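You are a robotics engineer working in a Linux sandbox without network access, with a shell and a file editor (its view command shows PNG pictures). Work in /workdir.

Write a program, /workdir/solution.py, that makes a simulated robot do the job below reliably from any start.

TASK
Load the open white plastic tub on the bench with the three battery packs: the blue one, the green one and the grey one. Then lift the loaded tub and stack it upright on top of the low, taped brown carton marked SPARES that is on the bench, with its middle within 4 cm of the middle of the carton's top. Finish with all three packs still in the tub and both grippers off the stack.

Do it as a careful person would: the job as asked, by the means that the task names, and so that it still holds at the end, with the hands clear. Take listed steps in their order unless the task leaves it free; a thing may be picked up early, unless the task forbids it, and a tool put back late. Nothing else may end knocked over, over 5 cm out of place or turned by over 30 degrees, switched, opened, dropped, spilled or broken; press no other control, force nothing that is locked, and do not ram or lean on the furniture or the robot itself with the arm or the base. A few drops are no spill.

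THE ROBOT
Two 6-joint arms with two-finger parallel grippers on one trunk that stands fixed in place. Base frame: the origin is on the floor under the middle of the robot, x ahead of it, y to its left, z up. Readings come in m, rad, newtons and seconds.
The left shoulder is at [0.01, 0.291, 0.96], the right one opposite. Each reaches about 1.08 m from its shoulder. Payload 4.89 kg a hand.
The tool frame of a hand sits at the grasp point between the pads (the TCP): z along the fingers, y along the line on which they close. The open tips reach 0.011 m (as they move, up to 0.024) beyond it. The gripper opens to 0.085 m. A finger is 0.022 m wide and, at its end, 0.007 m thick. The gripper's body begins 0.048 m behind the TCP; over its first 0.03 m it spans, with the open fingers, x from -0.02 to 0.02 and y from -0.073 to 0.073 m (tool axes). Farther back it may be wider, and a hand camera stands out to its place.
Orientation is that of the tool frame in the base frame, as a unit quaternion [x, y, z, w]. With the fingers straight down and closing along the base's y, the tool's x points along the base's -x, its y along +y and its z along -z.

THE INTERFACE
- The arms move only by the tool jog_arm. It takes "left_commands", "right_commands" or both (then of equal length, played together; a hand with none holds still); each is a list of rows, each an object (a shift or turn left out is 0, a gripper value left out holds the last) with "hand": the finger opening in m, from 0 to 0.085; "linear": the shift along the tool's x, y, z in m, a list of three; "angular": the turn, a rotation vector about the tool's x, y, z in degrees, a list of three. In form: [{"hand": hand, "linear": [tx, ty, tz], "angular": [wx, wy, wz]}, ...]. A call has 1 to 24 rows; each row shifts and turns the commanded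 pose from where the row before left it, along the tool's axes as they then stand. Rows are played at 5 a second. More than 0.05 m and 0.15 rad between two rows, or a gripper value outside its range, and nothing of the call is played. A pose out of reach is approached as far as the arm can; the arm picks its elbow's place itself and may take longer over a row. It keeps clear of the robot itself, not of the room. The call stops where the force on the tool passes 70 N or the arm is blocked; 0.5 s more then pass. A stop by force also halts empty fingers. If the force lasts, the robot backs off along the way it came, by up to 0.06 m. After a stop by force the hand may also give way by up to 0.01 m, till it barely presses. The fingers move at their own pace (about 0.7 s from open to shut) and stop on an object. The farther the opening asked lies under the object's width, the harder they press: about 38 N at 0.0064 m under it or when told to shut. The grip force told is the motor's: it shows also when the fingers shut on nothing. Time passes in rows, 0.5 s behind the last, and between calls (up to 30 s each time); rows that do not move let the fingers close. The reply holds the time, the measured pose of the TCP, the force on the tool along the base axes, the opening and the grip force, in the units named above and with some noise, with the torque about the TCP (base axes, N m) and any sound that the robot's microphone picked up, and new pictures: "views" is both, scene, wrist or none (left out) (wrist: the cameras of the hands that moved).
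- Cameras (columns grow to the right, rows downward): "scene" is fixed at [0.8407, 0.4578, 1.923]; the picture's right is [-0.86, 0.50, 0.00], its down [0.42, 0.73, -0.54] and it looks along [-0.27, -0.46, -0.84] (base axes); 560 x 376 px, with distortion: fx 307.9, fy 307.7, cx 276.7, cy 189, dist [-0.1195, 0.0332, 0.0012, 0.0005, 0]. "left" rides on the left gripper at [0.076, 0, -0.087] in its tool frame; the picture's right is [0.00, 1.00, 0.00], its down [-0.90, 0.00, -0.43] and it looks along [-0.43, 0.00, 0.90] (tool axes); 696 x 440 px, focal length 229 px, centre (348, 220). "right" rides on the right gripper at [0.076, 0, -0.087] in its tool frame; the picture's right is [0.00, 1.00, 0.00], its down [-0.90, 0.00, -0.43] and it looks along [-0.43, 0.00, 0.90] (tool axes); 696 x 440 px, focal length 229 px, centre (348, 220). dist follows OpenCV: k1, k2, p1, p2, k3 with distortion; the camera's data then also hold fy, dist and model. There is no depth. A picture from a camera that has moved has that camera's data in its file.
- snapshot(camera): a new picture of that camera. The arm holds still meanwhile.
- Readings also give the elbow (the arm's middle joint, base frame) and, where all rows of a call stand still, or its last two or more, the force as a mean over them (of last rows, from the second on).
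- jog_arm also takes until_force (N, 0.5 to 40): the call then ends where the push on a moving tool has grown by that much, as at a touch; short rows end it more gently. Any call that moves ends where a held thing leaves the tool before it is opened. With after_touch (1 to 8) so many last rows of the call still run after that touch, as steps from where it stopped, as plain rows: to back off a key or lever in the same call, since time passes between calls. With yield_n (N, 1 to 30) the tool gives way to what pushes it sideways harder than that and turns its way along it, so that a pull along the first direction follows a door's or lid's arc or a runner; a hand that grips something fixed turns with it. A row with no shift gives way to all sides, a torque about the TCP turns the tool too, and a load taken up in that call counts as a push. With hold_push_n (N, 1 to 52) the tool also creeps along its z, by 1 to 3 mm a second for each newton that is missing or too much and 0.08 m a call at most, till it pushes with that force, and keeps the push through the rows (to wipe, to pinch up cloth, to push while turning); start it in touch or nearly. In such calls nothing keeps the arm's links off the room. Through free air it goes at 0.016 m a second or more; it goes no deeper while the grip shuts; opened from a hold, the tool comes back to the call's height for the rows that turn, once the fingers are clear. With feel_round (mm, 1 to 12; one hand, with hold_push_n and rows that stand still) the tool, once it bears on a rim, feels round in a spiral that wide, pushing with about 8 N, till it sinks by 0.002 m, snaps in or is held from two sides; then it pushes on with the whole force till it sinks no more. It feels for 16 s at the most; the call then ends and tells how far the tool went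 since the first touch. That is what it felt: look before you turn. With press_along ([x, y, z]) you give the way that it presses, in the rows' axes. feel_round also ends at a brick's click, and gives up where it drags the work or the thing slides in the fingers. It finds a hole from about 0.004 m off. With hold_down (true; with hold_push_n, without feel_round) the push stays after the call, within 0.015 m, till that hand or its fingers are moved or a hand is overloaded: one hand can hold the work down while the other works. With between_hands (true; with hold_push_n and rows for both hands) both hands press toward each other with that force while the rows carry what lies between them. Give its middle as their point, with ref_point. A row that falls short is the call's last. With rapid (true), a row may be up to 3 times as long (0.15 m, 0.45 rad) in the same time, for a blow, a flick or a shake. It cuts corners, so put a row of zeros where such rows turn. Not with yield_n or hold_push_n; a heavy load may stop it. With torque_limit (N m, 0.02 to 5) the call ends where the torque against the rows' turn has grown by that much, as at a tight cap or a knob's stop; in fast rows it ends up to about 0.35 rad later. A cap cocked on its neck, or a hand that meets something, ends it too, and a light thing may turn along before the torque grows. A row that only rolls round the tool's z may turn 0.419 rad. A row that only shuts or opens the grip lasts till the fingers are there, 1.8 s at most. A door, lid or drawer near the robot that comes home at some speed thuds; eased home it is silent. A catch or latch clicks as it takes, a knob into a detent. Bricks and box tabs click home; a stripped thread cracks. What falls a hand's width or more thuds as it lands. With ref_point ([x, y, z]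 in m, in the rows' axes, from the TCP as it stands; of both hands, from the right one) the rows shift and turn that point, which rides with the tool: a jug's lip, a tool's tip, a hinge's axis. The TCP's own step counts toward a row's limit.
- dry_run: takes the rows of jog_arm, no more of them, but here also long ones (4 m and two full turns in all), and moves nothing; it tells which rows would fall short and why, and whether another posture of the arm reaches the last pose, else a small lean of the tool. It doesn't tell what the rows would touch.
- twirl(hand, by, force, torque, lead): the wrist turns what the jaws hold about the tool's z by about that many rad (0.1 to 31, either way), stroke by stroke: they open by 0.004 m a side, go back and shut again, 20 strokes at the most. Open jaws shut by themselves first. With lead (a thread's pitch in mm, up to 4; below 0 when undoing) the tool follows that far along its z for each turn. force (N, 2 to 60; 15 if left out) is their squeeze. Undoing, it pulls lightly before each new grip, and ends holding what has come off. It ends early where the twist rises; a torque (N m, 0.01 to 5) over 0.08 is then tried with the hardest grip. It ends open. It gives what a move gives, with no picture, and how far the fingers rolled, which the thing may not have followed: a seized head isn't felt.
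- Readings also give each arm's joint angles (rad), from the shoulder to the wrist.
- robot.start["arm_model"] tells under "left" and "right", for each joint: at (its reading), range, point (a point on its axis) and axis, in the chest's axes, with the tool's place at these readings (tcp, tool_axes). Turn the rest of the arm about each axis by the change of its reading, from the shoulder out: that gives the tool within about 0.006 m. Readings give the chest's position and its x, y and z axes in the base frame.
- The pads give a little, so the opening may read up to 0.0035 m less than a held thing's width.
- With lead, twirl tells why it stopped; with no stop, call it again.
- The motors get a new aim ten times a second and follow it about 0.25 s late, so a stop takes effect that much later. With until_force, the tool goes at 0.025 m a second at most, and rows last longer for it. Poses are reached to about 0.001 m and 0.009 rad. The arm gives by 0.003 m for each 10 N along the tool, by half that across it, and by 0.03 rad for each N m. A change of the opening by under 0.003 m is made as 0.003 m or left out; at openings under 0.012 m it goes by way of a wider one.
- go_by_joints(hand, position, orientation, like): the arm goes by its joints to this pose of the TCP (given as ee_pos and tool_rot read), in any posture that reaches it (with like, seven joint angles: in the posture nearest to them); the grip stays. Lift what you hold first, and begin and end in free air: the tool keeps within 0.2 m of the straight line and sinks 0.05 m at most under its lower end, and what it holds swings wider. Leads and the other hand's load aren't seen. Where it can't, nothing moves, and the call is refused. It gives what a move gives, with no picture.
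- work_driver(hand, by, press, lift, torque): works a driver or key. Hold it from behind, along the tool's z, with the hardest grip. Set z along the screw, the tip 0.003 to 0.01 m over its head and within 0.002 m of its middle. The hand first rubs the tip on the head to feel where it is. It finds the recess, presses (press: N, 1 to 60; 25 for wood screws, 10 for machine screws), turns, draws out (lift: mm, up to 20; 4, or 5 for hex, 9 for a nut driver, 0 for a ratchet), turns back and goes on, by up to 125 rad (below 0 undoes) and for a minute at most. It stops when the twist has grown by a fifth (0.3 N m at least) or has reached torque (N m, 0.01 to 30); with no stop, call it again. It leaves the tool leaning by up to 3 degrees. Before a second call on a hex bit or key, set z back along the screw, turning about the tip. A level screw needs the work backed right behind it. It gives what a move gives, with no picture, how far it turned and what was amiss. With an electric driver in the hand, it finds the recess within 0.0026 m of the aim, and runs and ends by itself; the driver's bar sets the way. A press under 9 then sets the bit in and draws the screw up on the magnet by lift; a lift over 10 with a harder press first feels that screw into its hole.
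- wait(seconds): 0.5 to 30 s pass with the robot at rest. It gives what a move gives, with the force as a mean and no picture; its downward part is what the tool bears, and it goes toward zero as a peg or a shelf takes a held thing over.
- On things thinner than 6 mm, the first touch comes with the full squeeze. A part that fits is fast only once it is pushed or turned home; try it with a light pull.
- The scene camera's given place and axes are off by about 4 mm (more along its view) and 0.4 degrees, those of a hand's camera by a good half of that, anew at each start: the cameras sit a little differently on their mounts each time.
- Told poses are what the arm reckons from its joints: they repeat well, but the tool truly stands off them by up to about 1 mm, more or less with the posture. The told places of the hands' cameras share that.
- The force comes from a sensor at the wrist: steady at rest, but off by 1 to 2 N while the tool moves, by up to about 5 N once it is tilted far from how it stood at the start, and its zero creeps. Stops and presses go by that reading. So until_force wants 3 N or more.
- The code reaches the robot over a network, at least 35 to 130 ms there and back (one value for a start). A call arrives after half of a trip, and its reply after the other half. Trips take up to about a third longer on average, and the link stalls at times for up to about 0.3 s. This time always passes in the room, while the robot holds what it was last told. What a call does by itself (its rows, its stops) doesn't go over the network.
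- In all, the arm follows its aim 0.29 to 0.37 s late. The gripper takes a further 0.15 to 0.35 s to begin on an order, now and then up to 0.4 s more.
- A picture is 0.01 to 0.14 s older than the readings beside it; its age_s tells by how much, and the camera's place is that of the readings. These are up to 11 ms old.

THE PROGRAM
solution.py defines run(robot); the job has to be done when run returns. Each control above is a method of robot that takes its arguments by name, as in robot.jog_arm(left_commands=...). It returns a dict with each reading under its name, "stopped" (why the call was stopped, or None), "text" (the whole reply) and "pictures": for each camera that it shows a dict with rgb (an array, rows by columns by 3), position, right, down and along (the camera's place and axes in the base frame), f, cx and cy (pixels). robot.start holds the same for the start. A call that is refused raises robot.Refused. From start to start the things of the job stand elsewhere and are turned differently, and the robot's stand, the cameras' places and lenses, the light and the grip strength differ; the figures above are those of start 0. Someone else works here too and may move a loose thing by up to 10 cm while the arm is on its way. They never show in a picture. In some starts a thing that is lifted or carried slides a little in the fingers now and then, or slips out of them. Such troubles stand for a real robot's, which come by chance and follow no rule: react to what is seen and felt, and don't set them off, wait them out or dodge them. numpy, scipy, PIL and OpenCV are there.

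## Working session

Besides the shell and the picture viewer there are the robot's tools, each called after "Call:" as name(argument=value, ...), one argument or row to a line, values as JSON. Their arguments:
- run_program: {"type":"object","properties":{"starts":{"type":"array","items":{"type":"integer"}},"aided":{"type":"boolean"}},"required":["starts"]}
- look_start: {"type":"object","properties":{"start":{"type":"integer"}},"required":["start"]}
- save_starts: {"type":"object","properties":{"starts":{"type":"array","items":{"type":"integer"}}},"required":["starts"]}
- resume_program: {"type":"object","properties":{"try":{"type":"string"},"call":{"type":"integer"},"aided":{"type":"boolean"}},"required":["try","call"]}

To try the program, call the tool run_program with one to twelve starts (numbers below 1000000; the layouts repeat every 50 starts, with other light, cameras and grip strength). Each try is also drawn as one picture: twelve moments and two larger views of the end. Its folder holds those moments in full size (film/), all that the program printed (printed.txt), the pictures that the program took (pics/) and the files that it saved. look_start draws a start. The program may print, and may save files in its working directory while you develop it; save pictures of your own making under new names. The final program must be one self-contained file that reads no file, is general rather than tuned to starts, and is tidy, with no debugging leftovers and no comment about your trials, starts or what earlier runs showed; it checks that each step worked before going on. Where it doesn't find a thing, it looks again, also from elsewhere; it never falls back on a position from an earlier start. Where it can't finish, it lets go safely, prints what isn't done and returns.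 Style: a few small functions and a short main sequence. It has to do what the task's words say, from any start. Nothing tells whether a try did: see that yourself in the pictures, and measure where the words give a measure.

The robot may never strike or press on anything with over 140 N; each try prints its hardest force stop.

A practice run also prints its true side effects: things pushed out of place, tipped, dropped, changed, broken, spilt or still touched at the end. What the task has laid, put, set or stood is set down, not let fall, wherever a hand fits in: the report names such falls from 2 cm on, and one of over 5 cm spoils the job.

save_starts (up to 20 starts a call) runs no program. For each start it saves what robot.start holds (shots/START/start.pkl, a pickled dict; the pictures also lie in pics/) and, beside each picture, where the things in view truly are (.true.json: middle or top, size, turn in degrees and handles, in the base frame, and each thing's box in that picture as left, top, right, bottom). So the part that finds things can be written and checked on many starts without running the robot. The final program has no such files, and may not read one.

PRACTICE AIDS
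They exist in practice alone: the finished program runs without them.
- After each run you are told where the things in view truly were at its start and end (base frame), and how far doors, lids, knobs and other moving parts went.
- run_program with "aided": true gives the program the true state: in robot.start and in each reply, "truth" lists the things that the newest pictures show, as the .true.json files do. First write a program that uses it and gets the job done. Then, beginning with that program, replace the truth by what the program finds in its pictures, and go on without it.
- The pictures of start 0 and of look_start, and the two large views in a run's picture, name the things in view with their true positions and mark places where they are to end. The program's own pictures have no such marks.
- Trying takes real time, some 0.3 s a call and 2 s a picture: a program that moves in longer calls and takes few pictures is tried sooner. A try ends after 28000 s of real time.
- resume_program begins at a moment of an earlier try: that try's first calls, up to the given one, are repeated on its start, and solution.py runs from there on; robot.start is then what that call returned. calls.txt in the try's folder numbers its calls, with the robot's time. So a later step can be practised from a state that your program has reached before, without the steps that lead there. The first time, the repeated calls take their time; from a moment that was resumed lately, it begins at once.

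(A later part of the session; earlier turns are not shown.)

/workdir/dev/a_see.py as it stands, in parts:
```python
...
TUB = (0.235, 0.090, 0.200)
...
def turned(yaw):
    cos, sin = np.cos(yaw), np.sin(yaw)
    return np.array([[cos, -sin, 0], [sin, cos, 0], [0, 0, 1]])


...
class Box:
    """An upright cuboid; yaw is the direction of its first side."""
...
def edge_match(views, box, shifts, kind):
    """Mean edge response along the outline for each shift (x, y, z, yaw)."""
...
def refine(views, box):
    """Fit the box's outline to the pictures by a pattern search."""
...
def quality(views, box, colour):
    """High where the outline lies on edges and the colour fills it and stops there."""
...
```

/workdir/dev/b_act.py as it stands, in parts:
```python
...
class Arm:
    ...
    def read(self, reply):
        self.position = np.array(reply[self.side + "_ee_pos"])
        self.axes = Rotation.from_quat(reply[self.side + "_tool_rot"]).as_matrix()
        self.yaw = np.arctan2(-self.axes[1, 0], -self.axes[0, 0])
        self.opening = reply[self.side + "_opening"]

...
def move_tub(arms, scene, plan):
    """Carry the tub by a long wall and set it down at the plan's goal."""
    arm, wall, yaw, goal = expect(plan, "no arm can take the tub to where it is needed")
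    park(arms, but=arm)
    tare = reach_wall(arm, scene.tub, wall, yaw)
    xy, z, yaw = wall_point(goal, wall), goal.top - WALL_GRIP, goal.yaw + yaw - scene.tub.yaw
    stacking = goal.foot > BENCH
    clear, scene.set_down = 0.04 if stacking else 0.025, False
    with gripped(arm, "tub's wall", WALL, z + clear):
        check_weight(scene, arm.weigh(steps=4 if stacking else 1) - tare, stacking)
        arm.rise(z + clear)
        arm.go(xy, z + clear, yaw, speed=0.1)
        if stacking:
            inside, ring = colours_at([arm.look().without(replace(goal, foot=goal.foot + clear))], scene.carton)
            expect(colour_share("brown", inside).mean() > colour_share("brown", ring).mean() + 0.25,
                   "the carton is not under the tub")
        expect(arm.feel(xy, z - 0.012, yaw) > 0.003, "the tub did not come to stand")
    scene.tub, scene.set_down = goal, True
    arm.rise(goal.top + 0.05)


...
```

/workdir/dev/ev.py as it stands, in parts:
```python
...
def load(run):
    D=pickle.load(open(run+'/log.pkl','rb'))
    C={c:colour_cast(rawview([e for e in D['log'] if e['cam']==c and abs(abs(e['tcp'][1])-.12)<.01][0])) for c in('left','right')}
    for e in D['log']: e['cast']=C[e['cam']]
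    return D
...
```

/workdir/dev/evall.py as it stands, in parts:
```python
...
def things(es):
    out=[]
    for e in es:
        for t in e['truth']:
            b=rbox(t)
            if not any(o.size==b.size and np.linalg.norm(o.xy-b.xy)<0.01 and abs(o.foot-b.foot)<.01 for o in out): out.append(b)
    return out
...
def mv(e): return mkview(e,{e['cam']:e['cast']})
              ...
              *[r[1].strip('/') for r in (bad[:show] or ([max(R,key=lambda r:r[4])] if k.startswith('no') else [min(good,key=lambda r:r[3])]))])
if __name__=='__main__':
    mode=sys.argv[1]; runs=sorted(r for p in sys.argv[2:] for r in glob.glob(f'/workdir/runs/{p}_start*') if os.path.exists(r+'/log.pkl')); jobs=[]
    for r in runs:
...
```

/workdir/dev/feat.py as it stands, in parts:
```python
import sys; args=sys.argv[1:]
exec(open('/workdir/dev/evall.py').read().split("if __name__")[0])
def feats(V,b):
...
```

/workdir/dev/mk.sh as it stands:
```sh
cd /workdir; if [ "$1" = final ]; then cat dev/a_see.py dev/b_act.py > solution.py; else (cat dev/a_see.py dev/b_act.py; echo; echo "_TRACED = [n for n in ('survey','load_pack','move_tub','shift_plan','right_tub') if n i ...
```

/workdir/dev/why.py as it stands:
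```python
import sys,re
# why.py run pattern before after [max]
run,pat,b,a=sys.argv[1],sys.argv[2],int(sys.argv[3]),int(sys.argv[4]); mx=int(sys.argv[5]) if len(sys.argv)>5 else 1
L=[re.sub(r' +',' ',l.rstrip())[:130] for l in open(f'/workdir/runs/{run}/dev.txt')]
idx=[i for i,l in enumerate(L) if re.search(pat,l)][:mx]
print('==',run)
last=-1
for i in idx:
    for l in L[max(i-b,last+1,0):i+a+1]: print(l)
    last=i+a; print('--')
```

Call:
run_program(
  starts=[88,86],
  aided=true,
)

```text
start 88: the program ran to its end; ended at 530 s after 262 calls; force stops 0; side effects: none; picture: runs/018_start88/film.png
truly, at the start (base frame, m): battery pack middle [0.577, -0.016, 0.927], turned -167.0 degrees; storage tub middle [0.721, -0.082, 1.0], turned 101.0 degrees; battery pack middle [0.726, 0.123, 0.927], turned -118.0 degrees; battery pack middle [0.577, 0.286, 0.927], turned -94.0 degrees; cardboard box middle [0.638, -0.388, 0.955], turned 12.0 degrees
truly, at the end (base frame, m): battery pack middle [0.632, -0.394, 1.041], turned -167.0 degrees; storage tub middle [0.636, -0.392, 1.11], turned 102.0 degrees; battery pack middle [0.641, -0.438, 1.041], turned 10.0 degrees; battery pack middle [0.623, -0.351, 1.041], turned -168.0 degrees; cardboard box middle [0.638, -0.388, 0.955], turned 12.0 degrees; vice jaw middle [0.561, 0.62, 0.97], slid to 0.0 (shut 0.0, open 0.08); vice screw bar middle [0.486, 0.62, 0.946], turned to 0.0 degrees (shut 0.0, open 200.0); sanding block middle [0.64, 0.41, 0.915], turned -85.0 degrees
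truly, parts that move: servo horn turns from -70 (shut) to 70 (open) degrees: 22 at the start, 22 to 22 on the way, 22 at the end; servo dial turns from 0 (shut) to 120 (open) degrees: 0 at the start, 0 to 0 on the way, 0 at the end; servo tester switch slides from 0 (shut) to 10 (open) mm: 0 at the start, 0 to 0 on the way, 0 at the end; sweep key slides from 0 (shut) to 2 (open) mm: -0 at the start, -0 to -0 on the way, -0 at the end; vice jaw slides from 0 (shut) to 80 (open) mm: 0 at the start, 0 to 0 on the way, 0 at the end; vice screw bar turns from 0 (shut) to 200 (open) degrees: 0 at the start, 0 to 0 on the way, 0 at the end; test key slides from 0 (shut) to 2 (open) mm: -0 at the start, -0 to -0 on the way, -0 at the end; output key slides from 0 (shut) to 2 (open) mm: -0 at the start, -0 to -0 on the way, -0 at the end
Setback: a pack is not to be seen
Setback: a pack is not to be seen
Setback: the tub weighs as if it held 1 of the packs
Done: the loaded tub stands on the carton.

start 86: the program ran to its end; ended at 479 s after 248 calls; force stops 0; side effects: none; picture: runs/018_start86/film.png
truly, at the start (base frame, m): battery pack middle [0.694, 0.18, 0.927], turned -178.0 degrees; storage tub middle [0.78, -0.187, 1.0], turned -93.0 degrees; battery pack middle [0.803, 0.299, 0.927], turned -63.0 degrees; battery pack middle [0.723, 0.301, 0.927], turned 67.0 degrees; cardboard box middle [0.72, -0.437, 0.955], turned -6.0 degrees
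truly, at the end (base frame, m): storage tub middle [0.72, -0.438, 1.11], turned -123.0 degrees; cardboard box middle [0.72, -0.437, 0.955], turned -6.0 degrees; vice screw bar middle [0.536, 0.72, 0.946], turned to 0.0 degrees (shut 0.0, open 200.0); vice jaw middle [0.611, 0.72, 0.97], slid to 0.0 (shut 0.0, open 0.08); sanding block middle [0.69, 0.51, 0.915], turned -85.0 degrees
truly, parts that move: servo dial turns from 0 (shut) to 120 (open) degrees: 0 at the start, 0 to 0 on the way, 0 at the end; servo horn turns from -70 (shut) to 70 (open) degrees: 22 at the start, 22 to 22 on the way, 22 at the end; servo tester switch slides from 0 (shut) to 10 (open) mm: 0 at the start, 0 to 0 on the way, 0 at the end; sweep key slides from 0 (shut) to 2 (open) mm: -0 at the start, -0 to -0 on the way, -0 at the end; vice screw bar turns from 0 (shut) to 200 (open) degrees: 0 at the start, 0 to 0 on the way, 0 at the end; vice jaw slides from 0 (shut) to 80 (open) mm: 0 at the start, 0 to 0 on the way, 0 at the end; test key slides from 0 (shut) to 2 (open) mm: -0 at the start, -0 to -0 on the way, -0 at the end; flux remover bottle trigger turns from 0 (shut) to 20 (open) degrees: -0 at the start, -0 to -0 on the way, -0 at the end
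Setback: a pack is not to be seen
Setback: a pack is not to be seen
Done: the loaded tub stands on the carton.
```

```bash
cd /workdir; python3 dev/why.py 018_start88 "WEIGHT 4" 24 5 | cut -c1-150; grep WEIGHT runs/018_start8*/dev.txt
```

```text
== 018_start88
 389.2 at r [0.6813, -0.3828, 1.2068] 0.0029 F [0.6, -0.4, -7.4] M [0.11, -0.21, -0.02]
 389.2 TRUTH pack [0.639, -0.393, 1.062] -166.0 tilt 1 [1.034, 1.09]
 389.2 TRUTH tub [0.64, -0.391, 1.131] 102.0 tilt 1 [1.03, 1.232]
 389.2 TRUTH pack [0.649, -0.436, 1.062] 10.0 tilt 1 [1.034, 1.09]
 389.2 TRUTH pack [0.632, -0.35, 1.062] -168.0 tilt 1 [1.034, 1.09]
 390.3 TRUTH tub [0.64, -0.392, 1.131] 102.0 tilt 1 [1.03, 1.232]
 391.4 at r [0.6808, -0.3823, 1.2304] 0.0031 F [2.4, 1.3, 2.2] M [-0.04, -0.09, -0.06]
 391.4 TRUTH pack [0.642, -0.39, 1.043] -167.0 tilt 3 [1.014, 1.072]
 391.4 TRUTH tub [0.642, -0.389, 1.111] 102.0 tilt 3 [1.009, 1.214]
 391.4 TRUTH pack [0.65, -0.433, 1.043] 10.0 tilt 3 [1.014, 1.072]
 391.4 TRUTH pack [0.632, -0.347, 1.043] -168.0 tilt 3 [1.014, 1.072]
 393.6 TRUTH pack [0.653, -0.388, 1.061] -167.0 tilt 7 [1.03, 1.093]
 393.6 TRUTH tub [0.649, -0.388, 1.13] 102.0 tilt 7 [1.025, 1.234]
 393.6 TRUTH pack [0.661, -0.432, 1.061] 10.0 tilt 7 [1.03, 1.092]
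 393.6 TRUTH pack [0.643, -0.345, 1.061] -168.0 tilt 7 [1.03, 1.092]
 394.7 TRUTH pack [0.653, -0.388, 1.061] -167.0 tilt 6 [1.03, 1.093]
 394.7 TRUTH tub [0.649, -0.388, 1.13] 102.0 tilt 6 [1.025, 1.235]
 394.7 TRUTH pack [0.661, -0.432, 1.061] 10.0 tilt 6 [1.03, 1.093]
 394.7 TRUTH pack [0.643, -0.345, 1.061] -168.0 tilt 6 [1.03, 1.093]
 395.9 TRUTH pack [0.652, -0.389, 1.083] -167.0 tilt 6 [1.052, 1.115]
 395.9 TRUTH tub [0.649, -0.388, 1.152] 102.0 tilt 6 [1.047, 1.257]
 395.9 TRUTH pack [0.661, -0.432, 1.083] 10.0 tilt 6 [1.052, 1.115]
 395.9 TRUTH pack [0.643, -0.346, 1.083] -168.0 tilt 6 [1.052, 1.114]
 397.0 TRUTH pack [0.653, -0.389, 1.083] -167.0 tilt 6 [1.052, 1.115]
 WEIGHT 4.52 loaded 3 stacking True
 400.4 jog_arm ["stopped in row 6 (right hand): the force on the tool changed by as much as was asked; the commanded pose now lies
 400.4 at r [0.6813, -0.3827, 1.2349] 0.0031 F [0.0, -0.3, -5.5] M [0.07, -0.2, -0.02]
 400.4 TRUTH pack [0.651, -0.388, 1.046] -167.0 tilt 6 [1.015, 1.077]
 400.4 TRUTH tub [0.648, -0.388, 1.114] 102.0 tilt 6 [1.01, 1.218]
 400.4 TRUTH pack [0.66, -0.432, 1.045] 10.0 tilt 6 [1.014, 1.077]
--
runs/018_start86/dev.txt:   WEIGHT 4.29 loaded 1 stacking False
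runs/018_start86/dev.txt:   WEIGHT 6.75 loaded 3 stacking True
runs/018_start86/dev.txt:   WEIGHT 7.05 loaded 3 stacking True
runs/018_start88/dev.txt:   WEIGHT 7.21 loaded 3 stacking True
runs/018_start88/dev.txt:   WEIGHT 4.52 loaded 3 stacking True
runs/018_start88/dev.txt:   WEIGHT 7.10 loaded 0 stacking True
```

```bash
cd /workdir; cat > dev/slides.py <<'E'
import re,glob,sys,numpy as np
S={'tub':[],'pack':[]}
for run in sorted(r for p in sys.argv[1:] for r in glob.glob(f'runs/{p}_start*')):
    segs=[]
    for l in open(run+'/dev.txt'):
        if l.startswith('>>'): segs.append([l])
        elif segs: segs[-1].append(l)
    for s in segs:
        if 'move_tub' not in s[0] and 'load_pack' not in s[0]: continue
        kind='tub' if 'move_tub' in s[0] else 'pack'; at=None; out=[]
        for l in s:
            if m:=re.search(r'([\d.]+) +at . (\[.*?\]) (\S+) F',l): at=(m[1],eval(m[2]),float(m[3]))
            elif (m:=re.search(r'([\d.]+) +TRUTH +%s (\[.*?\]) (\S+) tilt (\S+)'%kind,l)) and at and m[1]==at[0]:
                c=eval(m[2])
                if kind=='tub' and .0015<at[2]<.006: out.append((round(1000*(at[1][2]+.025-c[2]-.1)),int(m[4]),round(1000*(at[1][2]-1.075))))
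                if kind=='pack' and c[2]>1.12 and np.linalg.norm(np.subtract(c,at[1])[:2])<.04: out.append((round(1000*(at[1][2]-.004-c[2]-.0275)),int(m[4]),0))
        if out: S[kind].append((max(out),run[5:],any('left the tool' in l for l in s),out))
for k,v in S.items():
    print(k,len(v),np.percentile([x[0][0] for x in v],[50,75,90,95,100]))
    for x in sorted(v,reverse=True)[:14 if k=='tub' else 6]: print('  ',x[1],'OUT' if x[2] else '',x[3] if k=='tub' else x[0])
E
python3 dev/slides.py 010 013 014 016 017 018 | cut -c1-200
```

```text
tub 150 [ 1.   1.   9.1 26.  46. ]
   018_start88  [(1, 1, 132), (44, 3, 155), (46, 6, 160)]
   016_start71 OUT [(0, 0, 0), (1, 1, 22), (41, 2, 43), (45, 6, 66)]
   017_start88 OUT [(0, 0, 0), (0, 1, 22), (45, 0, 45)]
   014_start57  [(27, 0, 27)]
   014_start57  [(0, 0, 0), (27, 0, 27)]
   014_start55  [(0, 0, 0), (0, 1, 24), (27, 0, 27)]
   010_start27  [(1, 0, 1), (1, 1, 25), (27, 0, 27)]
   014_start57  [(26, 0, 26)]
   014_start57  [(0, 0, 0), (26, 0, 26)]
   014_start57  [(-1, 0, 0), (26, 0, 26)]
   010_start31  [(-1, 0, -1), (26, 0, 26)]
   017_start88  [(-1, 0, -1), (-1, 1, 21), (5, 1, 43), (6, 1, 65), (12, 2, 87), (12, 1, 14)]
   016_start71  [(0, 1, 21), (0, 1, 43), (0, 0, 66), (0, 1, 88), (0, 1, 149), (11, 1, 149), (11, 0, 121)]
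   013_start51  [(1, 1, 25), (1, 1, 151), (11, 0, 149), (10, 1, 121)]
pack 179 [ 0.  1.  6.  8. 14.]
   010_start33  (14, 6, 0)
   010_start26  (13, 1, 0)
   016_start71  (12, 2, 0)
   016_start75  (11, 4, 0)
   010_start22  (10, 1, 0)
   018_start88  (9, 1, 0)
```

```bash
cd /workdir/dev; cat > evhang.py <<'E'
import sys; args=sys.argv[1:]
exec(open('/workdir/dev/evall.py').read().split("if __name__")[0])
def job(r):
    D=load(r); out=[]
    for i,e in enumerate(D['log']):
        if e['tag']=='move_tub' and e['opening']<.02:
            t=[t for t in things([e]) if t.size==TUB]
            if not t: continue
            t=t[0]; v=mv(e); ax=Rotation.from_quat(e['rot']).as_matrix(); yaw=np.arctan2(-ax[1,0],-ax[0,0]); n=turned(yaw)[:2,1]; n=n*np.sign(n@(t.xy-e['tcp'][:2]))
            b=Box(*(e['tcp'][:2]+n*.0435),e['tcp'][2]+.025-.2,yaw,TUB); row=[1000*(b.foot-t.foot)]
            for dz in(0,.02,.03,.045):
                f=refine([v],replace(b,foot=b.foot+dz)); row+=[edge_match([v],f,np.zeros((1,4)),'edges')[0],quality([v],f,'white'),1000*(b.foot+dz-f.foot)]
            out.append((f'{r[-11:]}:{i}',row))
    return out
R=sum(Pool().map(job,sorted(r for p in args for r in glob.glob(f'/workdir/runs/{p}_start*') if os.path.exists(r+'/log.pkl')),1),[]); A=np.array([r[1] for r in R]); np.set_printoptions(precision=2,suppress=True,linewidth=150)
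print(len(R)); print(np.percentile(A,[0,5,50,95,100],axis=0)); print([r[0] for r in sorted(R,key=lambda r:r[1][1])[:4]])
E
python3 evhang.py 010 013 014 016 017 018
```

```text
59
[[  0.     0.38   0.23  -7.5    0.11   0.01  -7.5    0.22   0.12 -10.87   0.    -0.29  -9.  ]
 [  0.38   0.46   0.3   -3.15   0.25   0.11  -3.07   0.3    0.14  -6.15   0.    -0.11  -6.  ]
 [  1.7    0.76   0.67   0.     0.5    0.38   3.     0.53   0.42   0.     0.51   0.44  -0.38]
 [  9.36   0.94   0.86   4.72   0.72   0.64  10.54   0.97   0.82   7.65   0.99   0.91   6.41]
 [ 11.6    0.95   0.9    7.5    0.93   0.91  15.     0.99   0.94  11.25   0.99   0.94   7.5 ]]
['013_start39:19', '016_start71:62', '010_start34:18', '010_start26:18']
```

```bash
cd /workdir/dev; sed -i 's/clear, scene.set_down = 0.04 if stacking/clear, scene.set_down = 0.05 if stacking/' b_act.py; sh mk.sh; cat > verify.py <<'E'
import glob,sys,re
for r in sorted(r for p in sys.argv[1:] for r in glob.glob(f'/workdir/runs/{p}_start*')):
    L=open(r+'/dev.txt').read(); w=re.findall(r'WEIGHT (\S+) loaded (\d) stacking True',L)
    q={c:min([float(x) for x in re.findall(r'find survey %s (\S+)'%c,L)][:n]) for c,n in(('white',99),('brown',99),('blue',1),('green',1),('grey',1))}
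    c=[float(x) for x in re.findall(r'find confirm \w+ (\S+)',L)]
    print(r[-12:],w,*['%s %.2f'%(k[:2],v) for k,v in q.items()],'confirm %.2f'%min(c),'rounds',L.count('>> survey'))
E
```

```text
(no output)
```

Call:
run_program(
  starts=[89,100,101,102,103,104,105,106,107,108,109,110],
  aided=true,
)

```text
start 89: the program ran to its end; ended at 344 s after 172 calls; force stops 0; side effects: none; picture: runs/019_start89/film.png
truly, at the start (base frame, m): battery pack middle [0.69, 0.115, 0.927], turned 62.0 degrees; storage tub middle [0.661, -0.062, 1.0], turned 98.0 degrees; battery pack middle [0.766, 0.256, 0.927], turned -139.0 degrees; battery pack middle [0.691, 0.336, 0.927], turned -13.0 degrees; cardboard box middle [0.658, -0.334, 0.955], turned -85.0 degrees
truly, at the end (base frame, m): storage tub middle [0.657, -0.338, 1.11], turned 114.0 degrees; cardboard box middle [0.658, -0.334, 0.955], turned -85.0 degrees; vice jaw middle [0.561, 0.67, 0.97], slid to 0.0 (shut 0.0, open 0.08); vice screw bar middle [0.486, 0.67, 0.946], turned to 0.0 degrees (shut 0.0, open 200.0); sanding block middle [0.64, 0.46, 0.915], turned -85.0 degrees
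truly, parts that move: servo horn turns from -70 (shut) to 70 (open) degrees: 22 at the start, 22 to 22 on the way, 22 at the end; sweep key slides from 0 (shut) to 2 (open) mm: -0 at the start, -0 to -0 on the way, -0 at the end; servo tester switch slides from 0 (shut) to 10 (open) mm: 0 at the start, 0 to 0 on the way, 0 at the end; servo dial turns from 0 (shut) to 120 (open) degrees: 0 at the start, 0 to 0 on the way, 0 at the end; vice jaw slides from 0 (shut) to 80 (open) mm: 0 at the start, 0 to 0 on the way, 0 at the end; voltage dial turns from 0 (shut) to 120 (open) degrees: 0 at the start, 0 to 0 on the way, 0 at the end; vice screw bar turns from 0 (shut) to 200 (open) degrees: 0 at the start, 0 to 0 on the way, 0 at the end; test key slides from 0 (shut) to 2 (open) mm: -0 at the start, -0 to -0 on the way, -0 at the end
Setback: stopped in row 5 (left hand): the held thing left the tool; the commanded pose is now the measured one
Done: the loaded tub stands on the carton.

start 100: the program ran to its end; ended at 327 s after 174 calls; force stops 0; side effects: none; picture: runs/019_start100/film.png
truly, at the start (base frame, m): battery pack middle [0.624, 0.136, 0.927], turned -63.0 degrees; storage tub middle [0.748, 0.042, 1.0], turned 95.0 degrees; battery pack middle [0.829, 0.288, 0.927], turned 130.0 degrees; battery pack middle [0.679, 0.282, 0.927], turned -77.0 degrees; cardboard box middle [0.688, -0.365, 0.955], turned -83.0 degrees
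truly, at the end (base frame, m): storage tub middle [0.686, -0.366, 1.11], turned 94.0 degrees; cardboard box middle [0.688, -0.365, 0.955], turned -83.0 degrees; vice screw bar middle [0.536, 0.67, 0.946], turned to 0.0 degrees (shut 0.0, open 200.0); vice jaw middle [0.611, 0.67, 0.97], slid to 0.0 (shut 0.0, open 0.08); sanding block middle [0.69, 0.46, 0.915], turned -85.0 degrees
truly, parts that move: servo tester switch slides from 0 (shut) to 10 (open) mm: 0 at the start, 0 to 0 on the way, 0 at the end; vice jaw slides from 0 (shut) to 80 (open) mm: 0 at the start, 0 to 0 on the way, 0 at the end; sweep key slides from 0 (shut) to 2 (open) mm: -0 at the start, -0 to -0 on the way, -0 at the end; servo dial turns from 0 (shut) to 120 (open) degrees: 0 at the start, 0 to 0 on the way, 0 at the end; servo horn turns from -70 (shut) to 70 (open) degrees: 22 at the start, 22 to 22 on the way, 22 at the end; vice screw bar turns from 0 (shut) to 200 (open) degrees: 0 at the start, 0 to 0 on the way, 0 at the end; test key slides from 0 (shut) to 2 (open) mm: -0 at the start, -0 to -0 on the way, -0 at the end; output key slides from 0 (shut) to 2 (open) mm: -0 at the start, -0 to -0 on the way, -0 at the end
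Done: the loaded tub stands on the carton.

start 101: the program ran to its end; ended at 313 s after 151 calls; force stops 0; side effects: none; picture: runs/019_start101/film.png
truly, at the start (base frame, m): battery pack middle [0.634, 0.059, 0.927], turned -116.0 degrees; storage tub middle [0.656, -0.182, 1.0], turned 81.0 degrees; battery pack middle [0.777, 0.185, 0.927], turned 66.0 degrees; battery pack middle [0.668, 0.231, 0.927], turned -88.0 degrees; cardboard box middle [0.69, -0.444, 0.955], turned -97.0 degrees
truly, at the end (base frame, m): battery pack middle [0.696, -0.448, 1.041], turned -10.0 degrees; storage tub middle [0.693, -0.448, 1.11], turned 80.0 degrees; battery pack middle [0.701, -0.404, 1.041], turned 169.0 degrees; battery pack middle [0.691, -0.49, 1.041], turned -10.0 degrees; cardboard box middle [0.69, -0.444, 0.955], turned -97.0 degrees; vice screw bar middle [0.536, 0.62, 0.946], turned to 0.0 degrees (shut 0.0, open 200.0); vice jaw middle [0.611, 0.62, 0.97], slid to 0.0 (shut 0.0, open 0.08); sanding block middle [0.69, 0.41, 0.915], turned -85.0 degrees
truly, parts that move: sweep key slides from 0 (shut) to 2 (open) mm: -0 at the start, -0 to -0 on the way, -0 at the end; vice jaw slides from 0 (shut) to 80 (open) mm: 0 at the start, 0 to 0 on the way, 0 at the end; servo tester switch slides from 0 (shut) to 10 (open) mm: 0 at the start, 0 to 0 on the way, 0 at the end; vice screw bar turns from 0 (shut) to 200 (open) degrees: 0 at the start, 0 to 0 on the way, 0 at the end; servo dial turns from 0 (shut) to 120 (open) degrees: 0 at the start, 0 to 0 on the way, 0 at the end; test key slides from 0 (shut) to 2 (open) mm: -0 at the start, -0 to -0 on the way, -0 at the end; servo horn turns from -70 (shut) to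 70 (open) degrees: 22 at the start, 22 to 22 on the way, 22 at the end; output key slides from 0 (shut) to 2 (open) mm: -0 at the start, -0 to -0 on the way, -0 at the end
Done: the loaded tub stands on the carton.

start 102: the program ran to its end; ended at 316 s after 160 calls; force stops 0; side effects: none; picture: runs/019_start102/film.png
truly, at the start (base frame, m): battery pack middle [0.672, 0.2, 0.927], turned 61.0 degrees; storage tub middle [0.685, 0.001, 1.0], turned -64.0 degrees; battery pack middle [0.777, 0.324, 0.927], turned -4.0 degrees; battery pack middle [0.607, 0.306, 0.927], turned 179.0 degrees; cardboard box middle [0.636, -0.399, 0.955], turned 81.0 degrees
truly, at the end (base frame, m): storage tub middle [0.634, -0.403, 1.11], turned -64.0 degrees; cardboard box middle [0.636, -0.399, 0.955], turned 81.0 degrees; vice jaw middle [0.561, 0.67, 0.97], slid to 0.0 (shut 0.0, open 0.08); vice screw bar middle [0.486, 0.67, 0.946], turned to 0.0 degrees (shut 0.0, open 200.0); sanding block middle [0.64, 0.46, 0.915], turned -85.0 degrees
truly, parts that move: servo horn turns from -70 (shut) to 70 (open) degrees: 22 at the start, 22 to 22 on the way, 22 at the end; sweep key slides from 0 (shut) to 2 (open) mm: -0 at the start, -0 to -0 on the way, -0 at the end; servo tester switch slides from 0 (shut) to 10 (open) mm: 0 at the start, 0 to 0 on the way, 0 at the end; servo dial turns from 0 (shut) to 120 (open) degrees: 0 at the start, 0 to 0 on the way, 0 at the end; vice jaw slides from 0 (shut) to 80 (open) mm: 0 at the start, 0 to 0 on the way, 0 at the end; voltage dial turns from 0 (shut) to 120 (open) degrees: 0 at the start, 0 to 0 on the way, 0 at the end; vice screw bar turns from 0 (shut) to 200 (open) degrees: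 0 at the start, 0 to 0 on the way, 0 at the end; test key slides from 0 (shut) to 2 (open) mm: -0 at the start, -0 to -0 on the way, -0 at the end
Setback: stopped in row 2 (right hand): the held thing left the tool; the commanded pose is now the measured one
Done: the loaded tub stands on the carton.

start 103: the program ran to its end; ended at 275 s after 138 calls; force stops 0; side effects: none; picture: runs/019_start103/film.png
truly, at the start (base frame, m): battery pack middle [0.688, 0.232, 0.927], turned 51.0 degrees; storage tub middle [0.71, -0.108, 1.0], turned -140.0 degrees; battery pack middle [0.775, 0.193, 0.927], turned -117.0 degrees; battery pack middle [0.731, 0.336, 0.927], turned -17.0 degrees; cardboard box middle [0.72, -0.37, 0.955], turned -90.0 degrees
truly, at the end (base frame, m): battery pack middle [0.691, -0.406, 1.041], turned -36.0 degrees; storage tub middle [0.721, -0.372, 1.109], turned -125.0 degrees; battery pack middle [0.759, -0.314, 1.031], turned 144.0 degrees; battery pack middle [0.72, -0.363, 1.041], turned -38.0 degrees; cardboard box middle [0.72, -0.37, 0.955], turned -90.0 degrees; vice screw bar middle [0.536, 0.67, 0.946], turned to 0.0 degrees (shut 0.0, open 200.0); vice jaw middle [0.611, 0.67, 0.97], slid to 0.0 (shut 0.0, open 0.08); sanding block middle [0.69, 0.46, 0.915], turned -85.0 degrees
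truly, parts that move: sweep key slides from 0 (shut) to 2 (open) mm: -0 at the start, -0 to -0 on the way, -0 at the end; vice jaw slides from 0 (shut) to 80 (open) mm: 0 at the start, 0 to 0 on the way, 0 at the end; servo dial turns from 0 (shut) to 120 (open) degrees: 0 at the start, 0 to 0 on the way, 0 at the end; servo horn turns from -70 (shut) to 70 (open) degrees: 22 at the start, 22 to 22 on the way, 22 at the end; vice screw bar turns from 0 (shut) to 200 (open) degrees: 0 at the start, 0 to 0 on the way, 0 at the end; servo tester switch slides from 0 (shut) to 10 (open) mm: 0 at the start, 0 to 0 on the way, 0 at the end; test key slides from 0 (shut) to 2 (open) mm: -0 at the start, -0 to -0 on the way, -0 at the end; voltage dial turns from 0 (shut) to 120 (open) degrees: 0 at the start, 0 to 0 on the way, 0 at the end
Done: the loaded tub stands on the carton.

start 104: the program ran to its end; ended at 373 s after 180 calls; force stops 0; side effects: none; picture: runs/019_start104/film.png
truly, at the start (base frame, m): battery pack middle [0.663, 0.12, 0.927], turned -121.0 degrees; storage tub middle [0.658, -0.059, 1.0], turned 115.0 degrees; battery pack middle [0.733, 0.24, 0.927], turned -151.0 degrees; battery pack middle [0.636, 0.348, 0.927], turned -157.0 degrees; cardboard box middle [0.65, -0.452, 0.955], turned 174.0 degrees
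truly, at the end (base frame, m): storage tub middle [0.649, -0.454, 1.109], turned 130.0 degrees; cardboard box middle [0.65, -0.452, 0.955], turned 174.0 degrees; vice jaw middle [0.561, 0.67, 0.97], slid to 0.0 (shut 0.0, open 0.08); vice screw bar middle [0.486, 0.67, 0.946], turned to 0.0 degrees (shut 0.0, open 200.0); sanding block middle [0.64, 0.46, 0.915], turned -85.0 degrees
truly, parts that move: servo horn turns from -70 (shut) to 70 (open) degrees: 22 at the start, 22 to 22 on the way, 22 at the end; sweep key slides from 0 (shut) to 2 (open) mm: -0 at the start, -0 to -0 on the way, -0 at the end; servo dial turns from 0 (shut) to 120 (open) degrees: 0 at the start, 0 to 0 on the way, 0 at the end; vice jaw slides from 0 (shut) to 80 (open) mm: 0 at the start, 0 to 0 on the way, 0 at the end; voltage dial turns from 0 (shut) to 120 (open) degrees: 0 at the start, 0 to 0 on the way, 0 at the end; servo tester switch slides from 0 (shut) to 10 (open) mm: 0 at the start, 0 to 0 on the way, 0 at the end; vice screw bar turns from 0 (shut) to 200 (open) degrees: 0 at the start, 0 to 0 on the way, 0 at the end; test key slides from 0 (shut) to 2 (open) mm: -0 at the start, -0 to -0 on the way, -0 at the end
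Setback: the blue thing has moved
Done: the loaded tub stands on the carton.

start 105: the program ran to its end; ended at 281 s after 138 calls; force stops 0; side effects: none; picture: runs/019_start105/film.png
truly, at the start (base frame, m): battery pack middle [0.652, 0.246, 0.927], turned -8.0 degrees; storage tub middle [0.722, -0.135, 1.0], turned 172.0 degrees; battery pack middle [0.768, 0.192, 0.927], turned -152.0 degrees; battery pack middle [0.727, 0.324, 0.927], turned -153.0 degrees; cardboard box middle [0.709, -0.348, 0.955], turned -104.0 degrees
truly, at the end (base frame, m): battery pack middle [0.708, -0.345, 1.041], turned -98.0 degrees; storage tub middle [0.708, -0.345, 1.11], turned 172.0 degrees; battery pack middle [0.665, -0.34, 1.041], turned 84.0 degrees; cardboard box middle [0.709, -0.348, 0.955], turned -104.0 degrees; vice screw bar middle [0.536, 0.67, 0.946], turned to 0.0 degrees (shut 0.0, open 200.0); vice jaw middle [0.611, 0.67, 0.97], slid to 0.0 (shut 0.0, open 0.08); sanding block middle [0.69, 0.46, 0.915], turned -85.0 degrees
truly, parts that move: servo tester switch slides from 0 (shut) to 10 (open) mm: 0 at the start, 0 to 0 on the way, 0 at the end; sweep key slides from 0 (shut) to 2 (open) mm: -0 at the start, -0 to -0 on the way, -0 at the end; vice jaw slides from 0 (shut) to 80 (open) mm: 0 at the start, 0 to 0 on the way, 0 at the end; servo dial turns from 0 (shut) to 120 (open) degrees: 0 at the start, 0 to 0 on the way, 0 at the end; servo horn turns from -70 (shut) to 70 (open) degrees: 22 at the start, 22 to 22 on the way, 22 at the end; vice screw bar turns from 0 (shut) to 200 (open) degrees: 0 at the start, 0 to 0 on the way, 0 at the end; test key slides from 0 (shut) to 2 (open) mm: -0 at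 the start, -0 to -0 on the way, -0 at the end; output key slides from 0 (shut) to 2 (open) mm: -0 at the start, -0 to -0 on the way, -0 at the end
Done: the loaded tub stands on the carton.

start 106: the program ran to its end; ended at 379 s after 185 calls; force stops 0; side effects: none; picture: runs/019_start106/film.png
truly, at the start (base frame, m): battery pack middle [0.543, 0.058, 0.927], turned -81.0 degrees; storage tub middle [0.603, -0.244, 1.0], turned 175.0 degrees; battery pack middle [0.662, 0.135, 0.927], turned 59.0 degrees; battery pack middle [0.579, 0.299, 0.927], turned -63.0 degrees; cardboard box middle [0.614, -0.453, 0.955], turned 86.0 degrees
truly, at the end (base frame, m): battery pack middle [0.657, -0.457, 1.041], turned -94.0 degrees; storage tub middle [0.616, -0.454, 1.11], turned 176.0 degrees; battery pack middle [0.614, -0.449, 1.041], turned 88.0 degrees; battery pack middle [0.571, -0.451, 1.041], turned -94.0 degrees; cardboard box middle [0.614, -0.453, 0.955], turned 86.0 degrees; vice jaw middle [0.511, 0.62, 0.97], slid to 0.0 (shut 0.0, open 0.08); vice screw bar middle [0.436, 0.62, 0.946], turned to 0.0 degrees (shut 0.0, open 200.0); sanding block middle [0.59, 0.41, 0.915], turned -85.0 degrees
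truly, parts that move: servo horn turns from -70 (shut) to 70 (open) degrees: 22 at the start, 22 to 22 on the way, 22 at the end; sweep key slides from 0 (shut) to 2 (open) mm: -0 at the start, -0 to -0 on the way, -0 at the end; servo dial turns from 0 (shut) to 120 (open) degrees: 0 at the start, 0 to 0 on the way, 0 at the end; servo tester switch slides from 0 (shut) to 10 (open) mm: 0 at the start, 0 to 0 on the way, 0 at the end; vice jaw slides from 0 (shut) to 80 (open) mm: 0 at the start, 0 to 0 on the way, 0 at the end; voltage dial turns from 0 (shut) to 120 (open) degrees: 0 at the start, 0 to 0 on the way, 0 at the end; vice screw bar turns from 0 (shut) to 200 (open) degrees: 0 at the start, 0 to 0 on the way, 0 at the end; test key slides from 0 (shut) to 2 (open) mm: -0 at the start, -0 to -0 on the way, -0 at the end
Setback: stopped in row 5 (right hand): the held thing left the tool; the commanded pose is now the measured one
Done: the loaded tub stands on the carton.

start 107: the program ran to its end; ended at 248 s after 118 calls; force stops 0; side effects: none; picture: runs/019_start107/film.png
truly, at the start (base frame, m): battery pack middle [0.579, 0.214, 0.927], turned 85.0 degrees; storage tub middle [0.62, -0.07, 1.0], turned -93.0 degrees; battery pack middle [0.75, 0.272, 0.927], turned 172.0 degrees; battery pack middle [0.668, 0.209, 0.927], turned 5.0 degrees; cardboard box middle [0.646, -0.396, 0.955], turned -85.0 degrees
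truly, at the end (base frame, m): storage tub middle [0.649, -0.399, 1.11], turned -93.0 degrees; cardboard box middle [0.646, -0.396, 0.955], turned -85.0 degrees; vice jaw middle [0.561, 0.62, 0.97], slid to 0.0 (shut 0.0, open 0.08); vice screw bar middle [0.486, 0.62, 0.946], turned to 0.0 degrees (shut 0.0, open 200.0); sanding block middle [0.64, 0.41, 0.915], turned -85.0 degrees
truly, parts that move: servo horn turns from -70 (shut) to 70 (open) degrees: 22 at the start, 22 to 22 on the way, 22 at the end; sweep key slides from 0 (shut) to 2 (open) mm: -0 at the start, -0 to -0 on the way, -0 at the end; servo dial turns from 0 (shut) to 120 (open) degrees: 0 at the start, 0 to 0 on the way, 0 at the end; servo tester switch slides from 0 (shut) to 10 (open) mm: 0 at the start, 0 to 0 on the way, 0 at the end; vice jaw slides from 0 (shut) to 80 (open) mm: 0 at the start, 0 to 0 on the way, 0 at the end; vice screw bar turns from 0 (shut) to 200 (open) degrees: 0 at the start, 0 to 0 on the way, 0 at the end; test key slides from 0 (shut) to 2 (open) mm: -0 at the start, -0 to -0 on the way, -0 at the end; flux remover bottle trigger turns from 0 (shut) to 20 (open) degrees: -0 at the start, -0 to -0 on the way, -0 at the end
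Done: the loaded tub stands on the carton.

start 108: the program ran to its end; ended at 266 s after 138 calls; force stops 0; side effects: none; picture: runs/019_start108/film.png
truly, at the start (base frame, m): battery pack middle [0.812, 0.288, 0.927], turned 59.0 degrees; storage tub middle [0.715, -0.085, 1.0], turned 10.0 degrees; battery pack middle [0.818, 0.374, 0.927], turned 27.0 degrees; battery pack middle [0.635, 0.386, 0.927], turned -78.0 degrees; cardboard box middle [0.673, -0.406, 0.955], turned 179.0 degrees
truly, at the end (base frame, m): storage tub middle [0.668, -0.405, 1.109], turned 70.0 degrees; cardboard box middle [0.673, -0.406, 0.955], turned 179.0 degrees; vice screw bar middle [0.536, 0.72, 0.946], turned to 0.0 degrees (shut 0.0, open 200.0); vice jaw middle [0.611, 0.72, 0.97], slid to 0.0 (shut 0.0, open 0.08); sanding block middle [0.69, 0.51, 0.915], turned -85.0 degrees
truly, parts that move: servo tester switch slides from 0 (shut) to 10 (open) mm: 0 at the start, 0 to 0 on the way, 0 at the end; sweep key slides from 0 (shut) to 2 (open) mm: -0 at the start, -0 to -0 on the way, -0 at the end; servo dial turns from 0 (shut) to 120 (open) degrees: 0 at the start, 0 to 0 on the way, 0 at the end; servo horn turns from -70 (shut) to 70 (open) degrees: 22 at the start, 22 to 22 on the way, 22 at the end; vice screw bar turns from 0 (shut) to 200 (open) degrees: 0 at the start, 0 to 0 on the way, 0 at the end; vice jaw slides from 0 (shut) to 80 (open) mm: 0 at the start, 0 to 0 on the way, 0 at the end; test key slides from 0 (shut) to 2 (open) mm: -0 at the start, -0 to -0 on the way, -0 at the end; flux remover bottle trigger turns from 0 (shut) to 20 (open) degrees: -0 at the start, -0 to -0 on the way, -0 at the end
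Done: the loaded tub stands on the carton.

start 109: the program ran to its end; ended at 235 s after 115 calls; force stops 0; side effects: none; picture: runs/019_start109/film.png
truly, at the start (base frame, m): battery pack middle [0.784, 0.302, 0.927], turned 169.0 degrees; storage tub middle [0.639, -0.029, 1.0], turned -49.0 degrees; battery pack middle [0.622, 0.225, 0.927], turned -29.0 degrees; battery pack middle [0.642, 0.33, 0.927], turned -144.0 degrees; cardboard box middle [0.644, -0.352, 0.955], turned 167.0 degrees
truly, at the end (base frame, m): battery pack middle [0.647, -0.353, 1.041], turned -141.0 degrees; storage tub middle [0.643, -0.352, 1.11], turned -50.0 degrees; battery pack middle [0.673, -0.388, 1.041], turned 39.0 degrees; battery pack middle [0.618, -0.32, 1.041], turned -140.0 degrees; cardboard box middle [0.644, -0.352, 0.955], turned 167.0 degrees; vice jaw middle [0.561, 0.67, 0.97], slid to 0.0 (shut 0.0, open 0.08); vice screw bar middle [0.486, 0.67, 0.946], turned to 0.0 degrees (shut 0.0, open 200.0); sanding block middle [0.64, 0.46, 0.915], turned -85.0 degrees
truly, parts that move: servo horn turns from -70 (shut) to 70 (open) degrees: 22 at the start, 22 to 22 on the way, 22 at the end; sweep key slides from 0 (shut) to 2 (open) mm: -0 at the start, -0 to -0 on the way, -0 at the end; servo dial turns from 0 (shut) to 120 (open) degrees: 0 at the start, 0 to 0 on the way, 0 at the end; vice jaw slides from 0 (shut) to 80 (open) mm: 0 at the start, 0 to 0 on the way, 0 at the end; output key slides from 0 (shut) to 2 (open) mm: -0 at the start, -0 to -0 on the way, -0 at the end; servo tester switch slides from 0 (shut) to 10 (open) mm: 0 at the start, 0 to 0 on the way, 0 at the end; voltage dial turns from 0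 (shut) to 120 (open) degrees: 0 at the start, 0 to 0 on the way, 0 at the end; vice screw bar turns from 0 (shut) to 200 (open) degrees: 0 at the start, 0 to 0 on the way, 0 at the end
Done: the loaded tub stands on the carton.

start 110: the program ran to its end; ended at 250 s after 118 calls; force stops 0; side effects: none; picture: runs/019_start110/film.png
truly, at the start (base frame, m): battery pack middle [0.614, 0.158, 0.927], turned -138.0 degrees; storage tub middle [0.656, -0.045, 1.0], turned -98.0 degrees; battery pack middle [0.714, 0.165, 0.927], turned 9.0 degrees; battery pack middle [0.609, 0.314, 0.927], turned 152.0 degrees; cardboard box middle [0.646, -0.311, 0.955], turned 97.0 degrees
truly, at the end (base frame, m): storage tub middle [0.647, -0.309, 1.11], turned -98.0 degrees; battery pack middle [0.635, -0.35, 1.041], turned -7.0 degrees; cardboard box middle [0.646, -0.311, 0.955], turned 97.0 degrees; vice jaw middle [0.561, 0.67, 0.97], slid to 0.0 (shut 0.0, open 0.08); vice screw bar middle [0.486, 0.67, 0.946], turned to 0.0 degrees (shut 0.0, open 200.0); sanding block middle [0.64, 0.46, 0.915], turned -85.0 degrees
truly, parts that move: servo horn turns from -70 (shut) to 70 (open) degrees: 22 at the start, 22 to 22 on the way, 22 at the end; sweep key slides from 0 (shut) to 2 (open) mm: -0 at the start, -0 to -0 on the way, -0 at the end; servo tester switch slides from 0 (shut) to 10 (open) mm: 0 at the start, 0 to 0 on the way, 0 at the end; servo dial turns from 0 (shut) to 120 (open) degrees: 0 at the start, 0 to 0 on the way, 0 at the end; vice jaw slides from 0 (shut) to 80 (open) mm: 0 at the start, 0 to 0 on the way, 0 at the end; voltage dial turns from 0 (shut) to 120 (open) degrees: 0 at the start, 0 to 0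 on the way, 0 at the end; vice screw bar turns from 0 (shut) to 200 (open) degrees: 0 at the start, 0 to 0 on the way, 0 at the end; test key slides from 0 (shut) to 2 (open) mm: -0 at the start, -0 to -0 on the way, -0 at the end
Done: the loaded tub stands on the carton.
```

```bash
cd /workdir/dev; python3 verify.py 019
```

```text
019_start100 [('7.10', '3')] wh 0.66 br 0.80 bl 0.92 gr 0.85 gr 0.79 confirm 0.83 rounds 4
019_start101 [('7.13', '3')] wh 0.68 br 0.74 bl 0.90 gr 0.86 gr 0.75 confirm 0.87 rounds 4
019_start102 [('7.31', '3')] wh 0.58 br 0.76 bl 0.91 gr 0.91 gr 0.75 confirm 0.85 rounds 4
019_start103 [('7.00', '3')] wh 0.55 br 0.69 bl 0.89 gr 0.88 gr 0.64 confirm 0.89 rounds 3
019_start104 [('7.05', '3')] wh 0.73 br 0.90 bl 0.91 gr 0.90 gr 0.77 confirm 0.82 rounds 5
019_start105 [('6.66', '3')] wh 0.77 br 0.82 bl 0.93 gr 0.92 gr 0.75 confirm 0.83 rounds 3
019_start106 [('7.08', '3')] wh 0.67 br 0.76 bl 0.94 gr 0.89 gr 0.84 confirm 0.79 rounds 5
019_start107 [('6.85', '3')] wh 0.73 br 0.86 bl 0.93 gr 0.87 gr 0.71 confirm 0.86 rounds 3
019_start108 [('7.07', '3')] wh 0.75 br 0.93 bl 0.93 gr 0.91 gr 0.85 confirm 0.88 rounds 3
019_start109 [('6.61', '3')] wh 0.62 br 0.87 bl 0.84 gr 0.91 gr 0.77 confirm 0.88 rounds 3
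019_start110 [('6.75', '3')] wh 0.77 br 0.83 bl 0.93 gr 0.95 gr 0.84 confirm 0.80 rounds 3
/019_start89 [('6.82', '3')] wh 0.59 br 0.69 bl 0.93 gr 0.91 gr 0.73 confirm 0.86 rounds 4
```

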